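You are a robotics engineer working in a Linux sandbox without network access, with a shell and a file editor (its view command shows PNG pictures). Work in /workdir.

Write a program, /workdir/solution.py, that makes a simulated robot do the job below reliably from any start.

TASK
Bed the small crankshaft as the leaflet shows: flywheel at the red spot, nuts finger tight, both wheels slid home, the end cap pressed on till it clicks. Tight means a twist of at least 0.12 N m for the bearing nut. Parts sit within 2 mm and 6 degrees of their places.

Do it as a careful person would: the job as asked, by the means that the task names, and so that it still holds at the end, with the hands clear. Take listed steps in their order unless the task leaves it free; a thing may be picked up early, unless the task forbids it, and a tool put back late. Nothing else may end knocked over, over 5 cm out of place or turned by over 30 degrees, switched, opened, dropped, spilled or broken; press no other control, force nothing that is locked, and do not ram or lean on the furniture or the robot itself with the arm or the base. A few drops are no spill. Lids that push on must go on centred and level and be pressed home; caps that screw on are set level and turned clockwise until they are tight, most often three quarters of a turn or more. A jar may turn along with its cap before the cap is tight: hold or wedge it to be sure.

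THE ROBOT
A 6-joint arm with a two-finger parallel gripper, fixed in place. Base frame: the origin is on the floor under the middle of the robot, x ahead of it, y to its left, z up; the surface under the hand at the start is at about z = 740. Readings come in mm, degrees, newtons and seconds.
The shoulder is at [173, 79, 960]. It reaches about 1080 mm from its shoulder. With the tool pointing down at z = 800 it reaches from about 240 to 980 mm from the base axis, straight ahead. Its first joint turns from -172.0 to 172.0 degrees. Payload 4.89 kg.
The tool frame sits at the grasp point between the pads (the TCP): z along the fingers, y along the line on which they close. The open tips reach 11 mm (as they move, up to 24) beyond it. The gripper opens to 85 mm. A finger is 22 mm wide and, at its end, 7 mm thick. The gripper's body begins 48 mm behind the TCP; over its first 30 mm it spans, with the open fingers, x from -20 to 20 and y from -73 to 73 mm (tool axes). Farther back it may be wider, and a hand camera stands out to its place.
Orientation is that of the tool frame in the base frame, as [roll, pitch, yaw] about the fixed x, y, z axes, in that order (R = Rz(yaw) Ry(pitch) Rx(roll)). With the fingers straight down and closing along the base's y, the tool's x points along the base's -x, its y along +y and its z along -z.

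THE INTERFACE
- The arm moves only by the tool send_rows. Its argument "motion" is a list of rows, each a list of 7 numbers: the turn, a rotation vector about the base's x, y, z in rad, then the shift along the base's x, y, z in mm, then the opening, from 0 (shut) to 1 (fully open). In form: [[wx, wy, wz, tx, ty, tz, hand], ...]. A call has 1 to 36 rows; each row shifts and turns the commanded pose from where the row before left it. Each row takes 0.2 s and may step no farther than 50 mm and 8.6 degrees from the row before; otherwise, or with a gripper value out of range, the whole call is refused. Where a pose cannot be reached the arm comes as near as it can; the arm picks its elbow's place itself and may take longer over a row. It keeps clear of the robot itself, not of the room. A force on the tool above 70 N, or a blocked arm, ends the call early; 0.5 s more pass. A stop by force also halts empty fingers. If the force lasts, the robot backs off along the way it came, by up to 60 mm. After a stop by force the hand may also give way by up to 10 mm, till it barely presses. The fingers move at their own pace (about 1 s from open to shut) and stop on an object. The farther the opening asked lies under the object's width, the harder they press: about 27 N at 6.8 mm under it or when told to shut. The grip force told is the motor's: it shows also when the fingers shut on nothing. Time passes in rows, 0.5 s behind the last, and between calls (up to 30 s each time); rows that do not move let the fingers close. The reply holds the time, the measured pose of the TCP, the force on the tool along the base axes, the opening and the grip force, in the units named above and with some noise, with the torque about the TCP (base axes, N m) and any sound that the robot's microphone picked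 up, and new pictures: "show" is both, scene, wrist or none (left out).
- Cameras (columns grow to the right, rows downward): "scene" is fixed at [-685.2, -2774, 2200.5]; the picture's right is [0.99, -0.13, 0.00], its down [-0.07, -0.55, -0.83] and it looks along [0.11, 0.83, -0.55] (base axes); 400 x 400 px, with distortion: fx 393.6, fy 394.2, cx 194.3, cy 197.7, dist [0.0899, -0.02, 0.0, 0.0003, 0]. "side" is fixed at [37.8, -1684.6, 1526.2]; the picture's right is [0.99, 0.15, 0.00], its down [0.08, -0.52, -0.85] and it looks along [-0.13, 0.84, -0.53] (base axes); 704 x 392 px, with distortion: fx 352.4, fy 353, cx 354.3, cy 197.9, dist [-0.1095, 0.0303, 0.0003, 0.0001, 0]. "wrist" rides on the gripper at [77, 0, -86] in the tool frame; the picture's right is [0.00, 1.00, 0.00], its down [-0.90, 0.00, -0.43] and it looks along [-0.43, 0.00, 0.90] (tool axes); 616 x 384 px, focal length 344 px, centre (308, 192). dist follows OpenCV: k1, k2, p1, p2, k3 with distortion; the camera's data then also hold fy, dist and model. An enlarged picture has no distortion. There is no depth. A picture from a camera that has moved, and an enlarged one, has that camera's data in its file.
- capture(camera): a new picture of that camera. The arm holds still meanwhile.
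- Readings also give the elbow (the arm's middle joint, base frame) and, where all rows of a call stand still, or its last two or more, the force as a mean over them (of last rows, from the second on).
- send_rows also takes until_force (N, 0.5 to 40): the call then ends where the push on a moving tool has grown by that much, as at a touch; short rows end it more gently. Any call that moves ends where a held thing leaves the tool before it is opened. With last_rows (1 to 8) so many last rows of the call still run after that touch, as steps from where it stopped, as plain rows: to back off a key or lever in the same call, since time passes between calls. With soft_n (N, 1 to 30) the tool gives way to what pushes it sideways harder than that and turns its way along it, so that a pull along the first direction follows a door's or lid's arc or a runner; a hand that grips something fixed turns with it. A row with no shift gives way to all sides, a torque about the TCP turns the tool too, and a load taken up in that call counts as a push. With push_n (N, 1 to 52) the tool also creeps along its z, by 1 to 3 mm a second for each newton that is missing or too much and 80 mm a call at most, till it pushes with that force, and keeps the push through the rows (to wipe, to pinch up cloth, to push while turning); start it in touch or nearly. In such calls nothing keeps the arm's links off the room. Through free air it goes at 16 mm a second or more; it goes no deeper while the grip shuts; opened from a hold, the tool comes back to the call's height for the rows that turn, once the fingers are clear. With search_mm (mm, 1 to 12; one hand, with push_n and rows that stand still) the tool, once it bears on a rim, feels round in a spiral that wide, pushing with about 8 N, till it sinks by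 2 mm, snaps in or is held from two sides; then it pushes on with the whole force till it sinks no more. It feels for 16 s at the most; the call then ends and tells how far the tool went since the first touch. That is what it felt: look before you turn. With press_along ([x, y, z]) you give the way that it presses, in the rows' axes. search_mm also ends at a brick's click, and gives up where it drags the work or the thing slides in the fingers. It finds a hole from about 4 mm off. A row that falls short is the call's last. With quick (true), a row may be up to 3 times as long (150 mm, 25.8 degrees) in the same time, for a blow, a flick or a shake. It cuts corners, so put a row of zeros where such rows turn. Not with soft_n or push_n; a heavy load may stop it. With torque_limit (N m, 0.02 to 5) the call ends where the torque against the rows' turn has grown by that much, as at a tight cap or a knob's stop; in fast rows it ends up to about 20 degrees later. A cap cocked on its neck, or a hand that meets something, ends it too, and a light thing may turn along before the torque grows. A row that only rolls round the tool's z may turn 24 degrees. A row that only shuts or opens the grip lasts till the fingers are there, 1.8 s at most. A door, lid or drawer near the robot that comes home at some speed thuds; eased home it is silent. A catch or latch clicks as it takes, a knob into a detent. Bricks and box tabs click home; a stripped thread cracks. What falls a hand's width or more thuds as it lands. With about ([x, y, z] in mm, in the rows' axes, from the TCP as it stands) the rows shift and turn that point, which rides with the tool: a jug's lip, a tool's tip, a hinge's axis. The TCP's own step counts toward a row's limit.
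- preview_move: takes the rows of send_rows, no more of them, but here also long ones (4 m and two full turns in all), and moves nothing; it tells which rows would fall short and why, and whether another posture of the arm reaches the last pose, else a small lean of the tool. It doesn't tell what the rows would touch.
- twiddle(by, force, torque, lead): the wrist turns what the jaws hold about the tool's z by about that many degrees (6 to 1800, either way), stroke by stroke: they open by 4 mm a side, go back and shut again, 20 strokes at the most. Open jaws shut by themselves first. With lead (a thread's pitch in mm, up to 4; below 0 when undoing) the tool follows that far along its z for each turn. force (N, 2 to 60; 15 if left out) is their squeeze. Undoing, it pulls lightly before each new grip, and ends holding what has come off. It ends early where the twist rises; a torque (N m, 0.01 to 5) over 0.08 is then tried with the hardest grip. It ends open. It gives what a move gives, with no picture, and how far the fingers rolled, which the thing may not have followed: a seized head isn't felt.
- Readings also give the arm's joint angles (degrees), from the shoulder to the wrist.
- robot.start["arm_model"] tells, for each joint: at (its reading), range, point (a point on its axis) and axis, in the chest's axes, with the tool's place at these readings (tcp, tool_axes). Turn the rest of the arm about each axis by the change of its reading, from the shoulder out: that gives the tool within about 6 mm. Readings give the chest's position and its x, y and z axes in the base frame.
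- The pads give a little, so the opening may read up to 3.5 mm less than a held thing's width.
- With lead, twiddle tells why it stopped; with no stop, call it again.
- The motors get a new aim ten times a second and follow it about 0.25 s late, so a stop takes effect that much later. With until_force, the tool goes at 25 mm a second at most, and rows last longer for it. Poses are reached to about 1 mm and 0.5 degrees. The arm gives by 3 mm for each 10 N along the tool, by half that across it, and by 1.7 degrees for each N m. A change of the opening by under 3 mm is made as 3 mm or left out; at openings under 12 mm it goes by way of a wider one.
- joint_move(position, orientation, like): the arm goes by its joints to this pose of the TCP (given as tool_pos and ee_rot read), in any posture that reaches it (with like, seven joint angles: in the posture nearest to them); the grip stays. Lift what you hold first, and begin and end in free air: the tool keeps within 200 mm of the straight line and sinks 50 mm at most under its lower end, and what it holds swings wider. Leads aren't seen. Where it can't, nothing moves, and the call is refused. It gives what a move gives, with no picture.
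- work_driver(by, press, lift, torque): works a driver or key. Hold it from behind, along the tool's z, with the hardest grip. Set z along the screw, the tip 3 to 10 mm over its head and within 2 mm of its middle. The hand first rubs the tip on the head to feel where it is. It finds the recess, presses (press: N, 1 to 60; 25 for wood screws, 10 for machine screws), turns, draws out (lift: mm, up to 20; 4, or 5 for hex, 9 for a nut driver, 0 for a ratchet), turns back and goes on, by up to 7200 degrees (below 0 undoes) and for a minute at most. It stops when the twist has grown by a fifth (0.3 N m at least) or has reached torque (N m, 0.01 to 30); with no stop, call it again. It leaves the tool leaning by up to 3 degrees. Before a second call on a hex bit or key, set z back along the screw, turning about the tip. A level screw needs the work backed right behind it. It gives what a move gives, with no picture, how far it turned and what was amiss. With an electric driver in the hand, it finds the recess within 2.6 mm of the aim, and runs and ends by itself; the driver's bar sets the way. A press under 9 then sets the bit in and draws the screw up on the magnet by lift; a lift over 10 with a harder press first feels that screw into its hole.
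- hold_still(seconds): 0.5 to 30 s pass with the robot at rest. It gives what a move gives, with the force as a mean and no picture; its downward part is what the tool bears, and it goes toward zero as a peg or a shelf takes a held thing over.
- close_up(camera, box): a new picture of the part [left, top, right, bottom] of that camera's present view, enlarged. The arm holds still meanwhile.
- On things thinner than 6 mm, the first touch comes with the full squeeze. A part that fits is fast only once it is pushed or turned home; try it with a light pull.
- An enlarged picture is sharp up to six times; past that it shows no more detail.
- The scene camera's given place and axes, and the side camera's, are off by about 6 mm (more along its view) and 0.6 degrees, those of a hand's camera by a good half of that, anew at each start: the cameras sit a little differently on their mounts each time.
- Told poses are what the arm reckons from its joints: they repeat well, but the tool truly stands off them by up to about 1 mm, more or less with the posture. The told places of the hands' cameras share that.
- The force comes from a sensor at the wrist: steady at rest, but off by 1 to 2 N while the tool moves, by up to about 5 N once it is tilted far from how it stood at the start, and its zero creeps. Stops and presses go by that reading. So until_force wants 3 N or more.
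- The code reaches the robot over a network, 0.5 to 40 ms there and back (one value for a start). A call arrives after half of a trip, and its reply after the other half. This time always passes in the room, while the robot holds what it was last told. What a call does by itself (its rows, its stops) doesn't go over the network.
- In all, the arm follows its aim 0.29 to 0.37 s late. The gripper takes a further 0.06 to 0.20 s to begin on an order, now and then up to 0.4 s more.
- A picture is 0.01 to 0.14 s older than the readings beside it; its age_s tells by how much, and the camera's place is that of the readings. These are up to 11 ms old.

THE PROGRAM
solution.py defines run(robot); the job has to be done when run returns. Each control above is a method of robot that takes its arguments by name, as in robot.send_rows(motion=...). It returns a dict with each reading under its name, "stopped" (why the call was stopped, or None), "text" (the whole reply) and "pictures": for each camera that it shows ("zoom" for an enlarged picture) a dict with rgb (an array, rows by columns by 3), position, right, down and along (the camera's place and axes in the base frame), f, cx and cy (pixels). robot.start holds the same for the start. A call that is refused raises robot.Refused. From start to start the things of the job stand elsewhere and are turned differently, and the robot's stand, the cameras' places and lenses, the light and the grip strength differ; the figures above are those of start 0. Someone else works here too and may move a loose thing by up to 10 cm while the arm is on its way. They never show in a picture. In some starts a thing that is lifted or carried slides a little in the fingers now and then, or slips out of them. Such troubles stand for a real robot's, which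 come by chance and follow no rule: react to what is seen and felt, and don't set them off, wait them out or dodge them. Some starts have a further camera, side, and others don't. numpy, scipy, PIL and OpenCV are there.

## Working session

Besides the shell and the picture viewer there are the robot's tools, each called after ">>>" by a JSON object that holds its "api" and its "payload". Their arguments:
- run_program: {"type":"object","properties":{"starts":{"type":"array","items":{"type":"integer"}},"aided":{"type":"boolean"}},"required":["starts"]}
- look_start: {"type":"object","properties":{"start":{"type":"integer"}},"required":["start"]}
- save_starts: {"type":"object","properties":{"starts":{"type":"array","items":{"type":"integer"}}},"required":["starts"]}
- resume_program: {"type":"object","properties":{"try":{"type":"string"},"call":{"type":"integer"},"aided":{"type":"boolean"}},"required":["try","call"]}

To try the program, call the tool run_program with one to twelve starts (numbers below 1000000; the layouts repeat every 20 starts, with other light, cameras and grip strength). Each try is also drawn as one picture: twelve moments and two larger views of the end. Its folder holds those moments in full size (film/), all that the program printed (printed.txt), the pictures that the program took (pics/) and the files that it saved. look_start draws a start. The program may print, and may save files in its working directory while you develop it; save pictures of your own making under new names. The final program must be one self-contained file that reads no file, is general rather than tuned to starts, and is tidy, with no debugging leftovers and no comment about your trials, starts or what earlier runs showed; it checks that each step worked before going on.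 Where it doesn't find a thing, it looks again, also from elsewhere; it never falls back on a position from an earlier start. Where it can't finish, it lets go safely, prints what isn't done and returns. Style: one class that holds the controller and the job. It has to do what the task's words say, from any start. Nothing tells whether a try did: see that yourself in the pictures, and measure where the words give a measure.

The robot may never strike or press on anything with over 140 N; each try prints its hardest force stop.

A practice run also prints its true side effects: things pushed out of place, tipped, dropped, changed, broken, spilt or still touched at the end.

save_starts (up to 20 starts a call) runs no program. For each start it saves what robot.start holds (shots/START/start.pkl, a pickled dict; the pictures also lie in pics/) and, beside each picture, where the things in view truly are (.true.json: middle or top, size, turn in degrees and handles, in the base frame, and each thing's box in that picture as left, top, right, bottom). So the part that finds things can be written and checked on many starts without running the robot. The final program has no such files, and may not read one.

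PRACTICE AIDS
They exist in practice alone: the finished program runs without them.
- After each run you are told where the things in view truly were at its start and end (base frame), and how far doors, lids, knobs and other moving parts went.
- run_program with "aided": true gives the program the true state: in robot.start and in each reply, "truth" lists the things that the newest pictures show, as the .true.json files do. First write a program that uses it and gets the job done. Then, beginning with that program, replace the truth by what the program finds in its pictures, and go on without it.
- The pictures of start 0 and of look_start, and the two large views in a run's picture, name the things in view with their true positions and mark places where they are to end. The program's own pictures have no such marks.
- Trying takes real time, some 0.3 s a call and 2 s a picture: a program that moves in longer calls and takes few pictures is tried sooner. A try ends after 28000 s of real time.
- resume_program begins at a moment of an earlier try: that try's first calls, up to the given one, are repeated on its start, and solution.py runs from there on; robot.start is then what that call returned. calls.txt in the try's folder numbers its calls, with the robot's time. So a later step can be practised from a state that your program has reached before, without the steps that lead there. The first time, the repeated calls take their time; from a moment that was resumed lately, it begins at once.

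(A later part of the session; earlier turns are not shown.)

>>> {"api": "run_program", "payload": {"starts": [300,301,302,303,304,305,306,307,308,309]}}

```text
start 300: the program ran to its end; ended at 1488 s after 541 calls; force stops 0; side effects: none; picture: runs/040_start300/film.png
truly, at the start (base frame, mm): small crankshaft middle [680.0, -143.0, 774.0], turned 180.0 degrees; half bearing middle [684.0, 274.0, 749.0], turned -148.0 degrees; half bearing middle [585.0, 41.0, 749.0], turned -106.0 degrees; bearing keep middle [732.0, -7.0, 745.0], turned -84.0 degrees; wick oiler middle [539.0, 68.0, 754.0], turned 166.0 degrees; half bearing middle [449.0, -40.0, 749.0], turned 35.0 degrees; half bearing middle [471.0, 157.0, 749.0], turned -65.0 degrees; bearing keep middle [321.0, 37.0, 745.0], turned 30.0 degrees; flywheel middle [565.0, -364.0, 801.0], turned 90.0 degrees; road pinion middle [690.0, 185.0, 784.0], turned -90.0 degrees; bearing nut middle [758.0, -205.0, 745.0], turned -59.0 degrees; end cap middle [695.0, -352.0, 784.0], turned 90.0 degrees
truly, at the end (base frame, mm): small crankshaft middle [561.0, -144.0, 805.0], turned 0.0 degrees; half bearing middle [560.0, -90.0, 806.0], turned -90.0 degrees; half bearing middle [560.0, -190.0, 824.0], turned -90.0 degrees; bearing keep middle [560.0, -190.0, 838.0], turned 0.0 degrees; wick oiler middle [560.0, -190.0, 848.0], turned 151.0 degrees; half bearing middle [560.0, -190.0, 806.0], turned 90.0 degrees; half bearing middle [560.0, -90.0, 824.0], turned -90.0 degrees; bearing keep middle [560.0, -90.0, 838.0], turned 0.0 degrees; wick oiler middle [560.0, -90.0, 848.0], turned -52.0 degrees; flywheel middle [560.0, -221.0, 814.0], turned 6.0 degrees; bearing nut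 middle [587.0, -190.0, 848.0], turned 177.0 degrees; bearing nut middle [587.0, -90.0, 848.0], turned 111.0 degrees; bearing nut middle [533.0, -190.0, 848.0], turned -69.0 degrees; bearing nut middle [533.0, -90.0, 848.0], turned 13.0 degrees; end cap middle [560.0, -244.0, 815.0], turned 0.0 degrees; leaflet middle [899.0, -140.0, 873.0], turned -90.0 degrees
The crankshaft is bedded, with all parts on.

start 301: the program ran to its end; ended at 1483 s after 547 calls; force stops 0; side effects: none; picture: runs/040_start301/film.png
truly, at the start (base frame, mm): small crankshaft middle [780.0, -143.0, 774.0], turned 180.0 degrees; half bearing middle [850.0, 232.0, 749.0], turned -126.0 degrees; half bearing middle [698.0, 44.0, 749.0], turned -99.0 degrees; bearing keep middle [844.0, 26.0, 745.0], turned 65.0 degrees; wick oiler middle [726.0, -90.0, 754.0], turned -21.0 degrees; half bearing middle [791.0, 252.0, 749.0], turned -85.0 degrees; half bearing middle [559.0, 148.0, 749.0], turned -72.0 degrees; bearing keep middle [873.0, 129.0, 745.0], turned -28.0 degrees; wick oiler middle [552.0, 23.0, 754.0], turned 114.0 degrees; flywheel middle [665.0, -364.0, 801.0], turned 90.0 degrees; road pinion middle [790.0, 185.0, 784.0], turned -90.0 degrees; bearing nut middle [752.0, 71.0, 745.0], turned 150.0 degrees; bearing nut middle [830.0, -88.0, 745.0], turned 86.0 degrees; bearing nut middle [853.0, -151.0, 745.0], turned 52.0 degrees; end cap middle [795.0, -352.0, 784.0], turned 90.0 degrees
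truly, at the end (base frame, mm): small crankshaft middle [660.0, -144.0, 805.0], turned 1.0 degrees; half bearing middle [660.0, -190.0, 806.0], turned -90.0 degrees; half bearing middle [660.0, -190.0, 824.0], turned -90.0 degrees; bearing keep middle [660.0, -90.0, 838.0], turned -1.0 degrees; wick oiler middle [660.0, -90.0, 848.0], turned -29.0 degrees; half bearing middle [660.0, -90.0, 806.0], turned -90.0 degrees; half bearing middle [660.0, -90.0, 824.0], turned -90.0 degrees; bearing keep middle [660.0, -190.0, 838.0], turned 0.0 degrees; wick oiler middle [659.0, -189.0, 848.0], turned 98.0 degrees; flywheel middle [660.0, -221.0, 814.0], turned 106.0 degrees; road pinion middle [660.0, -61.0, 814.0], turned -1.0 degrees; bearing nut middle [687.0, -90.0, 848.0], turned 114.0 degrees; bearing nut middle [633.0, -190.0, 848.0], turned 54.0 degrees; bearing nut middle [687.0, -190.0, 848.0], turned 46.0 degrees; bearing nut middle [633.0, -90.0, 848.0], turned -74.0 degrees; end cap middle [660.0, -244.0, 815.0], turned 179.0 degrees
The crankshaft is bedded, with all parts on.

start 302: the program ran to its end; ended at 1362 s after 504 calls; force stops 0; side effects: none; picture: runs/040_start302/film.png
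truly, at the start (base frame, mm): 
truly, at the end (base frame, mm): small crankshaft middle [569.0, 294.0, 805.0], turned -141.0 degrees; half bearing middle [530.0, 333.0, 806.0], turned -45.0 degrees; half bearing middle [602.0, 262.0, 824.0], turned -45.0 degrees; bearing keep middle [530.0, 332.0, 838.0], turned -135.0 degrees; wick oiler middle [601.0, 262.0, 848.0], turned -18.0 degrees; half bearing middle [601.0, 262.0, 806.0], turned -45.0 degrees; half bearing middle [530.0, 332.0, 824.0], turned -45.0 degrees; bearing keep middle [601.0, 262.0, 838.0], turned -135.0 degrees; wick oiler middle [530.0, 332.0, 848.0], turned -135.0 degrees; flywheel middle [623.0, 240.0, 814.0], turned 61.0 degrees; road pinion middle [510.0, 353.0, 814.0], turned -135.0 degrees; bearing nut middle [549.0, 351.0, 848.0], turned 101.0 degrees; bearing nut middle [620.0, 281.0, 848.0], turned 153.0 degrees; bearing nut middle [582.0, 243.0, 848.0], turned 41.0 degrees; bearing nut middle [511.0, 313.0, 848.0], turned 152.0 degrees; end cap middle [639.0, 224.0, 815.0], turned 46.0 degrees
The crankshaft is bedded, with all parts on.

start 303: the program ran to its end; ended at 1297 s after 474 calls; force stops 0; side effects: none; picture: runs/040_start303/film.png
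truly, at the start (base frame, mm): 
truly, at the end (base frame, mm): small crankshaft middle [639.0, 223.0, 805.0], turned 49.0 degrees; half bearing middle [672.0, 191.0, 806.0], turned 135.0 degrees; half bearing middle [601.0, 262.0, 824.0], turned -45.0 degrees; bearing keep middle [671.0, 191.0, 838.0], turned -135.0 degrees; wick oiler middle [601.0, 262.0, 848.0], turned -135.0 degrees; half bearing middle [601.0, 262.0, 806.0], turned -45.0 degrees; half bearing middle [672.0, 190.0, 824.0], turned -45.0 degrees; bearing keep middle [601.0, 262.0, 838.0], turned -135.0 degrees; wick oiler middle [671.0, 191.0, 848.0], turned -177.0 degrees; flywheel middle [693.0, 169.0, 814.0], turned -156.0 degrees; bearing nut middle [582.0, 243.0, 848.0], turned -151.0 degrees; bearing nut middle [620.0, 281.0, 848.0], turned -82.0 degrees; bearing nut middle [653.0, 172.0, 848.0], turned 159.0 degrees; bearing nut middle [691.0, 210.0, 848.0], turned -90.0 degrees; end cap middle [710.0, 153.0, 815.0], turned 50.0 degrees; leaflet middle [838.0, 498.0, 873.0], turned -49.0 degrees
The crankshaft is bedded, with all parts on.

start 304: the program ran to its end; ended at 1530 s after 531 calls; force stops 0; side effects: none; picture: runs/040_start304/film.png
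truly, at the start (base frame, mm): 
truly, at the end (base frame, mm): small crankshaft middle [611.0, -94.0, 805.0], turned 1.0 degrees; half bearing middle [610.0, -140.0, 806.0], turned -90.0 degrees; half bearing middle [610.0, -140.0, 824.0], turned -90.0 degrees; bearing keep middle [610.0, -140.0, 838.0], turned 180.0 degrees; wick oiler middle [610.0, -39.0, 848.0], turned 156.0 degrees; half bearing middle [610.0, -39.0, 806.0], turned 90.0 degrees; half bearing middle [610.0, -39.0, 824.0], turned -90.0 degrees; bearing keep middle [610.0, -40.0, 838.0], turned 0.0 degrees; wick oiler middle [609.0, -140.0, 848.0], turned 97.0 degrees; flywheel middle [610.0, -170.0, 814.0], turned 120.0 degrees; road pinion middle [610.0, -11.0, 814.0], turned 0.0 degrees; bearing nut middle [583.0, -140.0, 848.0], turned 53.0 degrees; bearing nut middle [637.0, -40.0, 848.0], turned 173.0 degrees; bearing nut middle [583.0, -40.0, 848.0], turned 105.0 degrees; bearing nut middle [637.0, -140.0, 848.0], turned 44.0 degrees; end cap middle [610.0, -193.0, 815.0], turned 2.0 degrees
The nut slipped out of the fingers and has to be found again.
The crankshaft is bedded, with all parts on.

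start 305: the program ran to its end; ended at 1499 s after 478 calls; force stops 0; side effects: none; picture: runs/040_start305/film.png
truly, at the start (base frame, mm): 
truly, at the end (base frame, mm): small crankshaft middle [660.0, -94.0, 805.0], turned 180.0 degrees; half bearing middle [660.0, -40.0, 806.0], turned -90.0 degrees; half bearing middle [660.0, -140.0, 824.0], turned -90.0 degrees; bearing keep middle [660.0, -40.0, 838.0], turned 0.0 degrees; wick oiler middle [660.0, -41.0, 848.0], turned 18.0 degrees; half bearing middle [660.0, -140.0, 806.0], turned 90.0 degrees; half bearing middle [660.0, -40.0, 824.0], turned -90.0 degrees; bearing keep middle [660.0, -140.0, 838.0], turned -180.0 degrees; wick oiler middle [660.0, -140.0, 848.0], turned -151.0 degrees; flywheel middle [660.0, -171.0, 814.0], turned 148.0 degrees; road pinion middle [660.0, -11.0, 814.0], turned -179.0 degrees; bearing nut middle [687.0, -40.0, 848.0], turned -126.0 degrees; bearing nut middle [687.0, -140.0, 848.0], turned -72.0 degrees; bearing nut middle [633.0, -140.0, 848.0], turned 116.0 degrees; bearing nut middle [633.0, -40.0, 848.0], turned 47.0 degrees; end cap middle [660.0, -194.0, 815.0], turned 178.0 degrees
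The crankshaft is bedded, with all parts on.

start 306: the program ran to its end; ended at 1637 s after 588 calls; force stops 0; side effects: none; picture: runs/040_start306/film.png
truly, at the start (base frame, mm): 
truly, at the end (base frame, mm): small crankshaft middle [560.0, -144.0, 805.0], turned 179.0 degrees; half bearing middle [560.0, -190.0, 806.0], turned -90.0 degrees; half bearing middle [560.0, -190.0, 824.0], turned -90.0 degrees; bearing keep middle [560.0, -190.0, 838.0], turned 0.0 degrees; wick oiler middle [560.0, -89.0, 848.0], turned 50.0 degrees; half bearing middle [560.0, -89.0, 824.0], turned -90.0 degrees; half bearing middle [560.0, -89.0, 806.0], turned -90.0 degrees; bearing keep middle [560.0, -90.0, 838.0], turned 0.0 degrees; wick oiler middle [560.0, -190.0, 848.0], turned -65.0 degrees; flywheel middle [561.0, -220.0, 814.0], turned 16.0 degrees; bearing nut middle [533.0, -90.0, 848.0], turned 165.0 degrees; bearing nut middle [587.0, -90.0, 848.0], turned -68.0 degrees; bearing nut middle [587.0, -190.0, 848.0], turned -137.0 degrees; bearing nut middle [533.0, -190.0, 848.0], turned -128.0 degrees; leaflet middle [895.0, -239.0, 873.0], turned -93.0 degrees
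The half bearing slipped out of the fingers and has to be found again.
The crankshaft is bedded, with all parts on.

start 307: the program ran to its end; ended at 1458 s after 496 calls; force stops 0; side effects: none; picture: runs/040_start307/film.png
truly, at the start (base frame, mm): small crankshaft middle [780.0, -193.0, 774.0], turned 180.0 degrees; half bearing middle [967.0, 104.0, 749.0], turned -147.0 degrees; half bearing middle [619.0, -25.0, 749.0], turned -60.0 degrees; bearing keep middle [778.0, 61.0, 745.0], turned 46.0 degrees; half bearing middle [400.0, 30.0, 749.0], turned 122.0 degrees; half bearing middle [635.0, 72.0, 749.0], turned -123.0 degrees; bearing keep middle [713.0, 213.0, 745.0], turned -87.0 degrees; wick oiler middle [661.0, 21.0, 754.0], turned 74.0 degrees; flywheel middle [665.0, -414.0, 801.0], turned 90.0 degrees; road pinion middle [790.0, 135.0, 784.0], turned -90.0 degrees; bearing nut middle [782.0, -412.0, 745.0], turned -85.0 degrees; end cap middle [795.0, -402.0, 784.0], turned 90.0 degrees
truly, at the end (base frame, mm): small crankshaft middle [660.0, -194.0, 805.0], turned 178.0 degrees; half bearing middle [660.0, -140.0, 806.0], turned -90.0 degrees; half bearing middle [660.0, -140.0, 824.0], turned -90.0 degrees; bearing keep middle [660.0, -140.0, 838.0], turned 0.0 degrees; wick oiler middle [660.0, -140.0, 848.0], turned -63.0 degrees; half bearing middle [660.0, -240.0, 806.0], turned 90.0 degrees; half bearing middle [660.0, -240.0, 824.0], turned -90.0 degrees; bearing keep middle [660.0, -240.0, 838.0], turned -180.0 degrees; wick oiler middle [660.0, -240.0, 848.0], turned 59.0 degrees; flywheel middle [660.0, -271.0, 814.0], turned 131.0 degrees; road pinion middle [660.0, -111.0, 814.0], turned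 -179.0 degrees; bearing nut middle [687.0, -140.0, 848.0], turned 111.0 degrees; bearing nut middle [633.0, -240.0, 848.0], turned -68.0 degrees; bearing nut middle [687.0, -240.0, 848.0], turned -138.0 degrees; bearing nut middle [633.0, -140.0, 848.0], turned -16.0 degrees; leaflet middle [1006.0, -283.0, 873.0], turned -91.0 degrees
The crankshaft is bedded, with all parts on.

start 308: the program ran to its end; ended at 1460 s after 509 calls; force stops 0; side effects: none; picture: runs/040_start308/film.png
truly, at the start (base frame, mm): 
truly, at the end (base frame, mm): small crankshaft middle [610.0, -144.0, 805.0], turned 1.0 degrees; half bearing middle [610.0, -190.0, 806.0], turned 90.0 degrees; half bearing middle [610.0, -190.0, 824.0], turned -90.0 degrees; bearing keep middle [610.0, -190.0, 838.0], turned 0.0 degrees; wick oiler middle [610.0, -89.0, 848.0], turned -93.0 degrees; half bearing middle [610.0, -89.0, 806.0], turned -90.0 degrees; half bearing middle [610.0, -89.0, 824.0], turned -90.0 degrees; bearing keep middle [610.0, -89.0, 838.0], turned 0.0 degrees; wick oiler middle [610.0, -190.0, 848.0], turned 154.0 degrees; flywheel middle [610.0, -220.0, 814.0], turned 133.0 degrees; bearing nut middle [637.0, -190.0, 848.0], turned 43.0 degrees; bearing nut middle [637.0, -90.0, 848.0], turned 49.0 degrees; bearing nut middle [583.0, -190.0, 848.0], turned -67.0 degrees; bearing nut middle [583.0, -90.0, 848.0], turned 106.0 degrees; leaflet middle [949.0, -140.0, 873.0], turned -90.0 degrees
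The crankshaft is bedded, with all parts on.

start 309: the program ran to its end; ended at 1429 s after 503 calls; force stops 0; side effects: none; picture: runs/040_start309/film.png
truly, at the start (base frame, mm): small crankshaft middle [591.0, -511.0, 774.0], turned 135.0 degrees; half bearing middle [888.0, -318.0, 749.0], turned 86.0 degrees; half bearing middle [734.0, -367.0, 749.0], turned -119.0 degrees; bearing keep middle [833.0, -81.0, 745.0], turned -129.0 degrees; wick oiler middle [496.0, -242.0, 754.0], turned -169.0 degrees; half bearing middle [801.0, -228.0, 749.0], turned 179.0 degrees; half bearing middle [563.0, -255.0, 749.0], turned -135.0 degrees; bearing keep middle [857.0, -150.0, 745.0], turned 62.0 degrees; wick oiler middle [501.0, -337.0, 754.0], turned -18.0 degrees; flywheel middle [354.0, -587.0, 801.0], turned 45.0 degrees; road pinion middle [830.0, -287.0, 784.0], turned -135.0 degrees; bearing nut middle [710.0, -482.0, 745.0], turned 39.0 degrees; bearing nut middle [664.0, -387.0, 745.0], turned 26.0 degrees; bearing nut middle [606.0, -579.0, 745.0], turned -46.0 degrees; end cap middle [454.0, -670.0, 784.0], turned 45.0 degrees
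truly, at the end (base frame, mm): small crankshaft middle [507.0, -428.0, 805.0], turned -45.0 degrees; half bearing middle [473.0, -460.0, 806.0], turned 45.0 degrees; half bearing middle [545.0, -389.0, 824.0], turned -135.0 degrees; bearing keep middle [474.0, -460.0, 838.0], turned 135.0 degrees; wick oiler middle [474.0, -460.0, 848.0], turned 176.0 degrees; half bearing middle [545.0, -389.0, 806.0], turned -135.0 degrees; half bearing middle [473.0, -460.0, 824.0], turned -135.0 degrees; bearing keep middle [544.0, -389.0, 838.0], turned -45.0 degrees; wick oiler middle [544.0, -389.0, 848.0], turned -17.0 degrees; flywheel middle [452.0, -481.0, 814.0], turned -40.0 degrees; road pinion middle [565.0, -368.0, 814.0], turned 135.0 degrees; bearing nut middle [455.0, -441.0, 848.0], turned 10.0 degrees; bearing nut middle [563.0, -408.0, 848.0], turned 10.0 degrees; bearing nut middle [493.0, -479.0, 848.0], turned -58.0 degrees; bearing nut middle [525.0, -370.0, 848.0], turned 61.0 degrees; end cap middle [436.0, -498.0, 815.0], turned -45.0 degrees
The crankshaft is bedded, with all parts on.
```

>>> {"api": "run_program", "payload": {"starts": [310,311,312,313,314,315,316,317,318,319]}}

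```text
start 310: the program ran to its end; ended at 1435 s after 540 calls; force stops 0; side effects: none; picture: runs/041_start310/film.png
truly, at the start (base frame, mm): 
truly, at the end (base frame, mm): small crankshaft middle [497.0, 365.0, 805.0], turned -139.0 degrees; half bearing middle [531.0, 332.0, 806.0], turned 135.0 degrees; half bearing middle [530.0, 332.0, 824.0], turned -45.0 degrees; bearing keep middle [531.0, 333.0, 838.0], turned -135.0 degrees; wick oiler middle [530.0, 332.0, 848.0], turned -60.0 degrees; half bearing middle [459.0, 403.0, 806.0], turned 135.0 degrees; half bearing middle [459.0, 403.0, 824.0], turned -45.0 degrees; bearing keep middle [460.0, 403.0, 838.0], turned -135.0 degrees; wick oiler middle [459.0, 403.0, 848.0], turned 114.0 degrees; flywheel middle [552.0, 311.0, 814.0], turned -147.0 degrees; bearing nut middle [511.0, 313.0, 848.0], turned 36.0 degrees; bearing nut middle [479.0, 422.0, 848.0], turned -143.0 degrees; bearing nut middle [441.0, 384.0, 848.0], turned -150.0 degrees; bearing nut middle [549.0, 351.0, 848.0], turned 150.0 degrees; end cap middle [568.0, 295.0, 815.0], turned -136.0 degrees; leaflet middle [734.0, 607.0, 873.0], turned -45.0 degrees
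The half bearing slipped out of the fingers and has to be found again.
The crankshaft is bedded, with all parts on.

start 311: the program ran to its end; ended at 1656 s after 575 calls; force stops 0; side effects: none; picture: runs/041_start311/film.png
truly, at the start (base frame, mm): small crankshaft middle [730.0, 7.0, 774.0], turned -180.0 degrees; half bearing middle [800.0, 235.0, 749.0], turned -171.0 degrees; half bearing middle [637.0, 172.0, 749.0], turned -65.0 degrees; bearing keep middle [703.0, 357.0, 745.0], turned 177.0 degrees; wick oiler middle [696.0, 250.0, 754.0], turned -87.0 degrees; half bearing middle [581.0, 263.0, 749.0], turned 127.0 degrees; half bearing middle [522.0, 209.0, 749.0], turned -90.0 degrees; bearing keep middle [458.0, 385.0, 745.0], turned -174.0 degrees; wick oiler middle [676.0, 216.0, 754.0], turned -8.0 degrees; flywheel middle [615.0, -214.0, 801.0], turned 90.0 degrees; road pinion middle [740.0, 335.0, 784.0], turned -90.0 degrees; bearing nut middle [713.0, 186.0, 745.0], turned -45.0 degrees; bearing nut middle [736.0, -154.0, 745.0], turned -137.0 degrees; bearing nut middle [721.0, -220.0, 745.0], turned 85.0 degrees; end cap middle [745.0, -202.0, 784.0], turned 90.0 degrees
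truly, at the end (base frame, mm): small crankshaft middle [610.0, 6.0, 805.0], turned 179.0 degrees; half bearing middle [610.0, 61.0, 806.0], turned -90.0 degrees; half bearing middle [610.0, 61.0, 824.0], turned -90.0 degrees; bearing keep middle [610.0, 60.0, 838.0], turned 180.0 degrees; wick oiler middle [609.0, 60.0, 848.0], turned -117.0 degrees; half bearing middle [610.0, -40.0, 806.0], turned 90.0 degrees; half bearing middle [610.0, -40.0, 824.0], turned -90.0 degrees; bearing keep middle [610.0, -40.0, 838.0], turned -180.0 degrees; wick oiler middle [610.0, -40.0, 848.0], turned -23.0 degrees; flywheel middle [610.0, -70.0, 814.0], turned 8.0 degrees; road pinion middle [610.0, 89.0, 814.0], turned -180.0 degrees; bearing nut middle [583.0, -40.0, 848.0], turned -69.0 degrees; bearing nut middle [637.0, 60.0, 848.0], turned -130.0 degrees; bearing nut middle [583.0, 60.0, 848.0], turned -75.0 degrees; bearing nut middle [637.0, -40.0, 848.0], turned 104.0 degrees; leaflet middle [949.0, 10.0, 873.0], turned -90.0 degrees
The crankshaft slipped out of the fingers and has to be found again.
The half bearing slipped out of the fingers and has to be found again.
The crankshaft is bedded, with all parts on.

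start 312: the program ran to its end; ended at 1523 s after 563 calls; force stops 0; side effects: none; picture: runs/041_start312/film.png
truly, at the start (base frame, mm): 
truly, at the end (base frame, mm): small crankshaft middle [436.0, -498.0, 805.0], turned -44.0 degrees; half bearing middle [403.0, -530.0, 806.0], turned 45.0 degrees; half bearing middle [403.0, -530.0, 824.0], turned -135.0 degrees; bearing keep middle [403.0, -530.0, 838.0], turned -45.0 degrees; wick oiler middle [403.0, -530.0, 848.0], turned 178.0 degrees; half bearing middle [474.0, -459.0, 806.0], turned 45.0 degrees; half bearing middle [474.0, -459.0, 824.0], turned -135.0 degrees; bearing keep middle [474.0, -459.0, 838.0], turned -45.0 degrees; wick oiler middle [473.0, -459.0, 848.0], turned 121.0 degrees; flywheel middle [381.0, -552.0, 814.0], turned 106.0 degrees; road pinion middle [494.0, -439.0, 814.0], turned -46.0 degrees; bearing nut middle [493.0, -479.0, 848.0], turned -171.0 degrees; bearing nut middle [384.0, -511.0, 848.0], turned -171.0 degrees; bearing nut middle [422.0, -549.0, 848.0], turned -179.0 degrees; bearing nut middle [455.0, -441.0, 848.0], turned 121.0 degrees; end cap middle [365.0, -568.0, 815.0], turned 135.0 degrees
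The half bearing slipped out of the fingers and has to be found again.
The crankshaft is bedded, with all parts on.

start 313: the program ran to its end; ended at 1576 s after 544 calls; force stops 0; side effects: none; picture: runs/041_start313/film.png
truly, at the start (base frame, mm): small crankshaft middle [730.0, -293.0, 774.0], turned -180.0 degrees; half bearing middle [495.0, -370.0, 749.0], turned -89.0 degrees; half bearing middle [575.0, -78.0, 749.0], turned -123.0 degrees; bearing keep middle [430.0, -274.0, 745.0], turned 152.0 degrees; wick oiler middle [539.0, 132.0, 754.0], turned -144.0 degrees; half bearing middle [671.0, -107.0, 749.0], turned 109.0 degrees; half bearing middle [734.0, -47.0, 749.0], turned -61.0 degrees; bearing keep middle [756.0, 105.0, 745.0], turned 0.0 degrees; wick oiler middle [608.0, -159.0, 754.0], turned 142.0 degrees; flywheel middle [615.0, -514.0, 801.0], turned 90.0 degrees; road pinion middle [740.0, 35.0, 784.0], turned -90.0 degrees; bearing nut middle [807.0, -232.0, 745.0], turned -116.0 degrees; bearing nut middle [815.0, -288.0, 745.0], turned -146.0 degrees; bearing nut middle [777.0, -459.0, 745.0], turned -135.0 degrees; bearing nut middle [729.0, -520.0, 745.0], turned -78.0 degrees; end cap middle [745.0, -502.0, 784.0], turned 90.0 degrees
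truly, at the end (base frame, mm): small crankshaft middle [610.0, -294.0, 805.0], turned 178.0 degrees; half bearing middle [610.0, -239.0, 806.0], turned -90.0 degrees; half bearing middle [610.0, -340.0, 824.0], turned -90.0 degrees; bearing keep middle [610.0, -339.0, 838.0], turned -180.0 degrees; wick oiler middle [610.0, -339.0, 848.0], turned 171.0 degrees; half bearing middle [610.0, -340.0, 806.0], turned 90.0 degrees; half bearing middle [610.0, -239.0, 824.0], turned -90.0 degrees; bearing keep middle [610.0, -240.0, 838.0], turned 0.0 degrees; wick oiler middle [609.0, -240.0, 848.0], turned -158.0 degrees; flywheel middle [610.0, -370.0, 814.0], turned 154.0 degrees; road pinion middle [610.0, -211.0, 814.0], turned -180.0 degrees; bearing nut middle [583.0, -340.0, 848.0], turned -126.0 degrees; bearing nut middle [637.0, -240.0, 848.0], turned -126.0 degrees; bearing nut middle [637.0, -340.0, 848.0], turned -74.0 degrees; bearing nut middle [583.0, -240.0, 848.0], turned -14.0 degrees; end cap middle [610.0, -393.0, 815.0], turned 179.0 degrees
The pinion slipped out of the fingers and has to be found again.
The crankshaft is bedded, with all parts on.

start 314: the program ran to its end; ended at 1335 s after 501 calls; force stops 0; side effects: none; picture: runs/041_start314/film.png
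truly, at the start (base frame, mm): 
truly, at the end (base frame, mm): small crankshaft middle [610.0, -244.0, 805.0], turned 1.0 degrees; half bearing middle [610.0, -290.0, 806.0], turned -90.0 degrees; half bearing middle [610.0, -290.0, 824.0], turned -90.0 degrees; bearing keep middle [610.0, -290.0, 838.0], turned -180.0 degrees; wick oiler middle [610.0, -190.0, 848.0], turned 143.0 degrees; half bearing middle [610.0, -190.0, 806.0], turned 90.0 degrees; half bearing middle [610.0, -190.0, 824.0], turned -90.0 degrees; bearing keep middle [610.0, -190.0, 838.0], turned -180.0 degrees; wick oiler middle [610.0, -290.0, 848.0], turned -71.0 degrees; flywheel middle [610.0, -321.0, 814.0], turned 21.0 degrees; road pinion middle [610.0, -161.0, 814.0], turned -3.0 degrees; bearing nut middle [583.0, -290.0, 848.0], turned 174.0 degrees; bearing nut middle [583.0, -190.0, 848.0], turned 54.0 degrees; bearing nut middle [637.0, -190.0, 848.0], turned -66.0 degrees; bearing nut middle [637.0, -290.0, 848.0], turned 106.0 degrees; end cap middle [610.0, -344.0, 815.0], turned 177.0 degrees
The crankshaft is bedded, with all parts on.

start 315: the program ran to its end; ended at 1358 s after 483 calls; force stops 0; side effects: none; picture: runs/041_start315/film.png
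truly, at the start (base frame, mm): 
truly, at the end (base frame, mm): small crankshaft middle [610.0, -194.0, 805.0], turned 179.0 degrees; half bearing middle [610.0, -139.0, 806.0], turned -90.0 degrees; half bearing middle [610.0, -240.0, 824.0], turned -90.0 degrees; bearing keep middle [610.0, -240.0, 838.0], turned -180.0 degrees; wick oiler middle [609.0, -140.0, 848.0], turned 5.0 degrees; half bearing middle [610.0, -240.0, 806.0], turned -90.0 degrees; half bearing middle [610.0, -139.0, 824.0], turned -90.0 degrees; bearing keep middle [610.0, -140.0, 838.0], turned 0.0 degrees; wick oiler middle [610.0, -240.0, 848.0], turned -169.0 degrees; flywheel middle [610.0, -270.0, 814.0], turned 80.0 degrees; road pinion middle [610.0, -111.0, 814.0], turned -179.0 degrees; bearing nut middle [583.0, -240.0, 848.0], turned 115.0 degrees; bearing nut middle [637.0, -140.0, 848.0], turned -125.0 degrees; bearing nut middle [637.0, -240.0, 848.0], turned -133.0 degrees; bearing nut middle [583.0, -140.0, 848.0], turned 77.0 degrees; end cap middle [610.0, -293.0, 815.0], turned 2.0 degrees
The crankshaft is bedded, with all parts on.

start 316: the program ran to its end; ended at 1492 s after 543 calls; force stops 0; side effects: none; picture: runs/041_start316/film.png
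truly, at the start (base frame, mm): small crankshaft middle [730.0, 7.0, 774.0], turned 180.0 degrees; half bearing middle [684.0, -43.0, 749.0], turned 177.0 degrees; half bearing middle [655.0, 182.0, 749.0], turned -115.0 degrees; bearing keep middle [804.0, 363.0, 745.0], turned 79.0 degrees; wick oiler middle [753.0, 279.0, 754.0], turned 125.0 degrees; half bearing middle [612.0, 415.0, 749.0], turned 65.0 degrees; half bearing middle [714.0, 229.0, 749.0], turned -113.0 degrees; bearing keep middle [705.0, 357.0, 745.0], turned 84.0 degrees; wick oiler middle [533.0, 265.0, 754.0], turned -112.0 degrees; flywheel middle [615.0, -214.0, 801.0], turned 90.0 degrees; road pinion middle [740.0, 335.0, 784.0], turned -90.0 degrees; bearing nut middle [802.0, 114.0, 745.0], turned 10.0 degrees; bearing nut middle [793.0, 15.0, 745.0], turned -99.0 degrees; bearing nut middle [796.0, -46.0, 745.0], turned -87.0 degrees; end cap middle [745.0, -202.0, 784.0], turned 90.0 degrees
truly, at the end (base frame, mm): small crankshaft middle [610.0, 6.0, 805.0], turned 170.0 degrees; half bearing middle [610.0, 60.0, 806.0], turned -90.0 degrees; half bearing middle [610.0, -40.0, 824.0], turned -90.0 degrees; bearing keep middle [610.0, -40.0, 838.0], turned 0.0 degrees; wick oiler middle [610.0, -40.0, 848.0], turned 20.0 degrees; half bearing middle [610.0, -40.0, 806.0], turned 90.0 degrees; half bearing middle [610.0, 60.0, 824.0], turned -90.0 degrees; bearing keep middle [610.0, 60.0, 838.0], turned 0.0 degrees; wick oiler middle [611.0, 60.0, 848.0], turned 64.0 degrees; flywheel middle [610.0, -71.0, 814.0], turned 173.0 degrees; road pinion middle [610.0, 89.0, 814.0], turned 0.0 degrees; bearing nut middle [637.0, -40.0, 848.0], turned -16.0 degrees; bearing nut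 middle [583.0, -40.0, 848.0], turned -129.0 degrees; bearing nut middle [637.0, 60.0, 848.0], turned 101.0 degrees; bearing nut middle [583.0, 60.0, 848.0], turned 42.0 degrees; end cap middle [610.0, -94.0, 815.0], turned 179.0 degrees
The crankshaft is bedded, with all parts on.

start 317: the program ran to its end; ended at 548 s after 229 calls; force stops 0; side effects: none; picture: runs/041_start317/film.png
truly, at the start (base frame, mm): small crankshaft middle [680.0, -93.0, 774.0], turned 180.0 degrees; half bearing middle [424.0, -119.0, 749.0], turned 13.0 degrees; half bearing middle [484.0, 111.0, 749.0], turned -96.0 degrees; bearing keep middle [587.0, 313.0, 745.0], turned 5.0 degrees; wick oiler middle [396.0, 128.0, 754.0], turned 18.0 degrees; half bearing middle [796.0, 200.0, 749.0], turned -98.0 degrees; half bearing middle [503.0, 164.0, 749.0], turned -86.0 degrees; bearing keep middle [736.0, 103.0, 745.0], turned -68.0 degrees; flywheel middle [565.0, -314.0, 801.0], turned 90.0 degrees; bearing nut middle [737.0, 25.0, 745.0], turned -122.0 degrees; end cap middle [695.0, -302.0, 784.0], turned 90.0 degrees
truly, at the end (base frame, mm): small crankshaft middle [680.0, -93.0, 774.0], turned 180.0 degrees; half bearing middle [560.0, -140.0, 806.0], turned 90.0 degrees; half bearing middle [484.0, 111.0, 749.0], turned -96.0 degrees; bearing keep middle [587.0, 313.0, 745.0], turned 5.0 degrees; wick oiler middle [396.0, 128.0, 754.0], turned 18.0 degrees; half bearing middle [560.0, -40.0, 806.0], turned -90.0 degrees; half bearing middle [503.0, 164.0, 749.0], turned -86.0 degrees; bearing keep middle [736.0, 103.0, 745.0], turned -68.0 degrees; flywheel middle [565.0, -314.0, 801.0], turned 90.0 degrees; bearing nut middle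 [662.0, -218.0, 745.0], turned -176.0 degrees; end cap middle [695.0, -302.0, 784.0], turned 90.0 degrees; leaflet middle [891.0, -93.0, 873.0], turned -90.0 degrees
Stopped: no crankshaft could be found and picked up. Not fitted: 1 x crankshaft, 2 x half bearing, 2 x keep, 4 x nut, 2 x oiler, 1 x flywheel, 1 x end cap, 1 x pinion

start 318: the program ran to its end; ended at 1322 s after 474 calls; force stops 0; side effects: none; picture: runs/041_start318/film.png
truly, at the start (base frame, mm): 
truly, at the end (base frame, mm): small crankshaft middle [560.0, -94.0, 805.0], turned 179.0 degrees; half bearing middle [560.0, -140.0, 806.0], turned 90.0 degrees; half bearing middle [560.0, -39.0, 824.0], turned -90.0 degrees; bearing keep middle [560.0, -40.0, 838.0], turned 0.0 degrees; wick oiler middle [559.0, -39.0, 848.0], turned -37.0 degrees; half bearing middle [560.0, -39.0, 806.0], turned -90.0 degrees; half bearing middle [560.0, -140.0, 824.0], turned -90.0 degrees; bearing keep middle [560.0, -140.0, 838.0], turned -180.0 degrees; wick oiler middle [560.0, -140.0, 848.0], turned 107.0 degrees; flywheel middle [560.0, -170.0, 814.0], turned 154.0 degrees; bearing nut middle [587.0, -140.0, 848.0], turned -136.0 degrees; bearing nut middle [587.0, -40.0, 848.0], turned 51.0 degrees; bearing nut middle [533.0, -140.0, 848.0], turned -68.0 degrees; bearing nut middle [533.0, -40.0, 848.0], turned -77.0 degrees; end cap middle [560.0, -193.0, 815.0], turned 178.0 degrees; leaflet middle [899.0, -90.0, 873.0], turned -90.0 degrees
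The crankshaft is bedded, with all parts on.

start 319: the program ran to its end; ended at 1765 s after 676 calls; force stops 0; side effects: none; picture: runs/041_start319/film.png
truly, at the start (base frame, mm): 
truly, at the end (base frame, mm): small crankshaft middle [660.0, -94.0, 805.0], turned 1.0 degrees; half bearing middle [660.0, -39.0, 824.0], turned -90.0 degrees; half bearing middle [660.0, -140.0, 824.0], turned -90.0 degrees; bearing keep middle [660.0, -140.0, 838.0], turned -180.0 degrees; wick oiler middle [660.0, -139.0, 848.0], turned -4.0 degrees; half bearing middle [660.0, -140.0, 806.0], turned -90.0 degrees; half bearing middle [660.0, -39.0, 806.0], turned -90.0 degrees; bearing keep middle [660.0, -40.0, 838.0], turned -180.0 degrees; wick oiler middle [659.0, -40.0, 848.0], turned -144.0 degrees; flywheel middle [660.0, -170.0, 814.0], turned -1.0 degrees; road pinion middle [659.0, -11.0, 814.0], turned 0.0 degrees; bearing nut middle [633.0, -140.0, 848.0], turned 51.0 degrees; bearing nut middle [687.0, -140.0, 848.0], turned -137.0 degrees; bearing nut middle [687.0, -40.0, 848.0], turned -9.0 degrees; bearing nut middle [633.0, -40.0, 848.0], turned -136.0 degrees; leaflet middle [997.0, -98.0, 873.0], turned -92.0 degrees
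The half bearing slipped out of the fingers and has to be found again.
The half bearing slipped out of the fingers and has to be found again.
The keep slipped out of the fingers and has to be found again.
The flywheel slipped out of the fingers and has to be found again.
The flywheel slipped out of the fingers and has to be found again.
The crankshaft is bedded, with all parts on.
```

```bash
cd /workdir; md5sum solution.py /tmp/final_candidate_2.py; ls runs/041_start317 runs/041_start317/pics | head -120; cat runs/041_start317/printed.txt
```

```text
d651c9a60e9e9d3032dc7dd8fd766b2f  solution.py
d651c9a60e9e9d3032dc7dd8fd766b2f  /tmp/final_candidate_2.py
runs/041_start317:
calls.txt
film
film.png
pics
printed.txt
solution.py

runs/041_start317/pics:
000_scene.json
000_scene.png
000_side.json
000_side.png
000_wrist.json
000_wrist.png
003_wrist.json
003_wrist.png
006_wrist.json
006_wrist.png
009_zoom.json
009_zoom.png
012_zoom.json
012_zoom.png
016_zoom.json
016_zoom.png
018_zoom.json
018_zoom.png
022_zoom.json
022_zoom.png
023_zoom.json
023_zoom.png
027_wrist.json
027_wrist.png
029_wrist.json
029_wrist.png
032_wrist.json
032_wrist.png
034_wrist.json
034_wrist.png
037_wrist.json
037_wrist.png
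039_wrist.json
039_wrist.png
041_wrist.json
041_wrist.png
044_wrist.json
044_wrist.png
046_wrist.json
046_wrist.png
049_zoom.json
049_zoom.png
051_zoom.json
051_zoom.png
054_zoom.json
054_zoom.png
056_zoom.json
056_zoom.png
059_zoom.json
059_zoom.png
061_zoom.json
061_zoom.png
064_zoom.json
064_zoom.png
066_zoom.json
066_zoom.png
071_zoom.json
071_zoom.png
074_zoom.json
074_zoom.png
076_zoom.json
076_zoom.png
079_zoom.json
079_zoom.png
081_zoom.json
081_zoom.png
083_zoom.json
083_zoom.png
086_zoom.json
086_zoom.png
091_zoom.json
091_zoom.png
101_zoom.json
101_zoom.png
102_zoom.json
102_zoom.png
114_zoom.json
114_zoom.png
118_zoom.json
118_zoom.png
128_zoom.json
128_zoom.png
129_zoom.json
129_zoom.png
140_zoom.json
140_zoom.png
144_wrist.json
144_wrist.png
146_wrist.json
146_wrist.png
148_wrist.json
148_wrist.png
151_wrist.json
151_wrist.png
153_wrist.json
153_wrist.png
155_wrist.json
155_wrist.png
157_wrist.json
157_wrist.png
159_wrist.json
159_wrist.png
162_wrist.json
162_wrist.png
164_zoom.json
164_zoom.png
167_zoom.json
167_zoom.png
170_zoom.json
170_zoom.png
173_zoom.json
Stopped: no crankshaft could be found and picked up. Not fitted: 1 x crankshaft, 2 x half bearing, 2 x keep, 4 x nut, 2 x oiler, 1 x flywheel, 1 x end cap, 1 x pinion
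```

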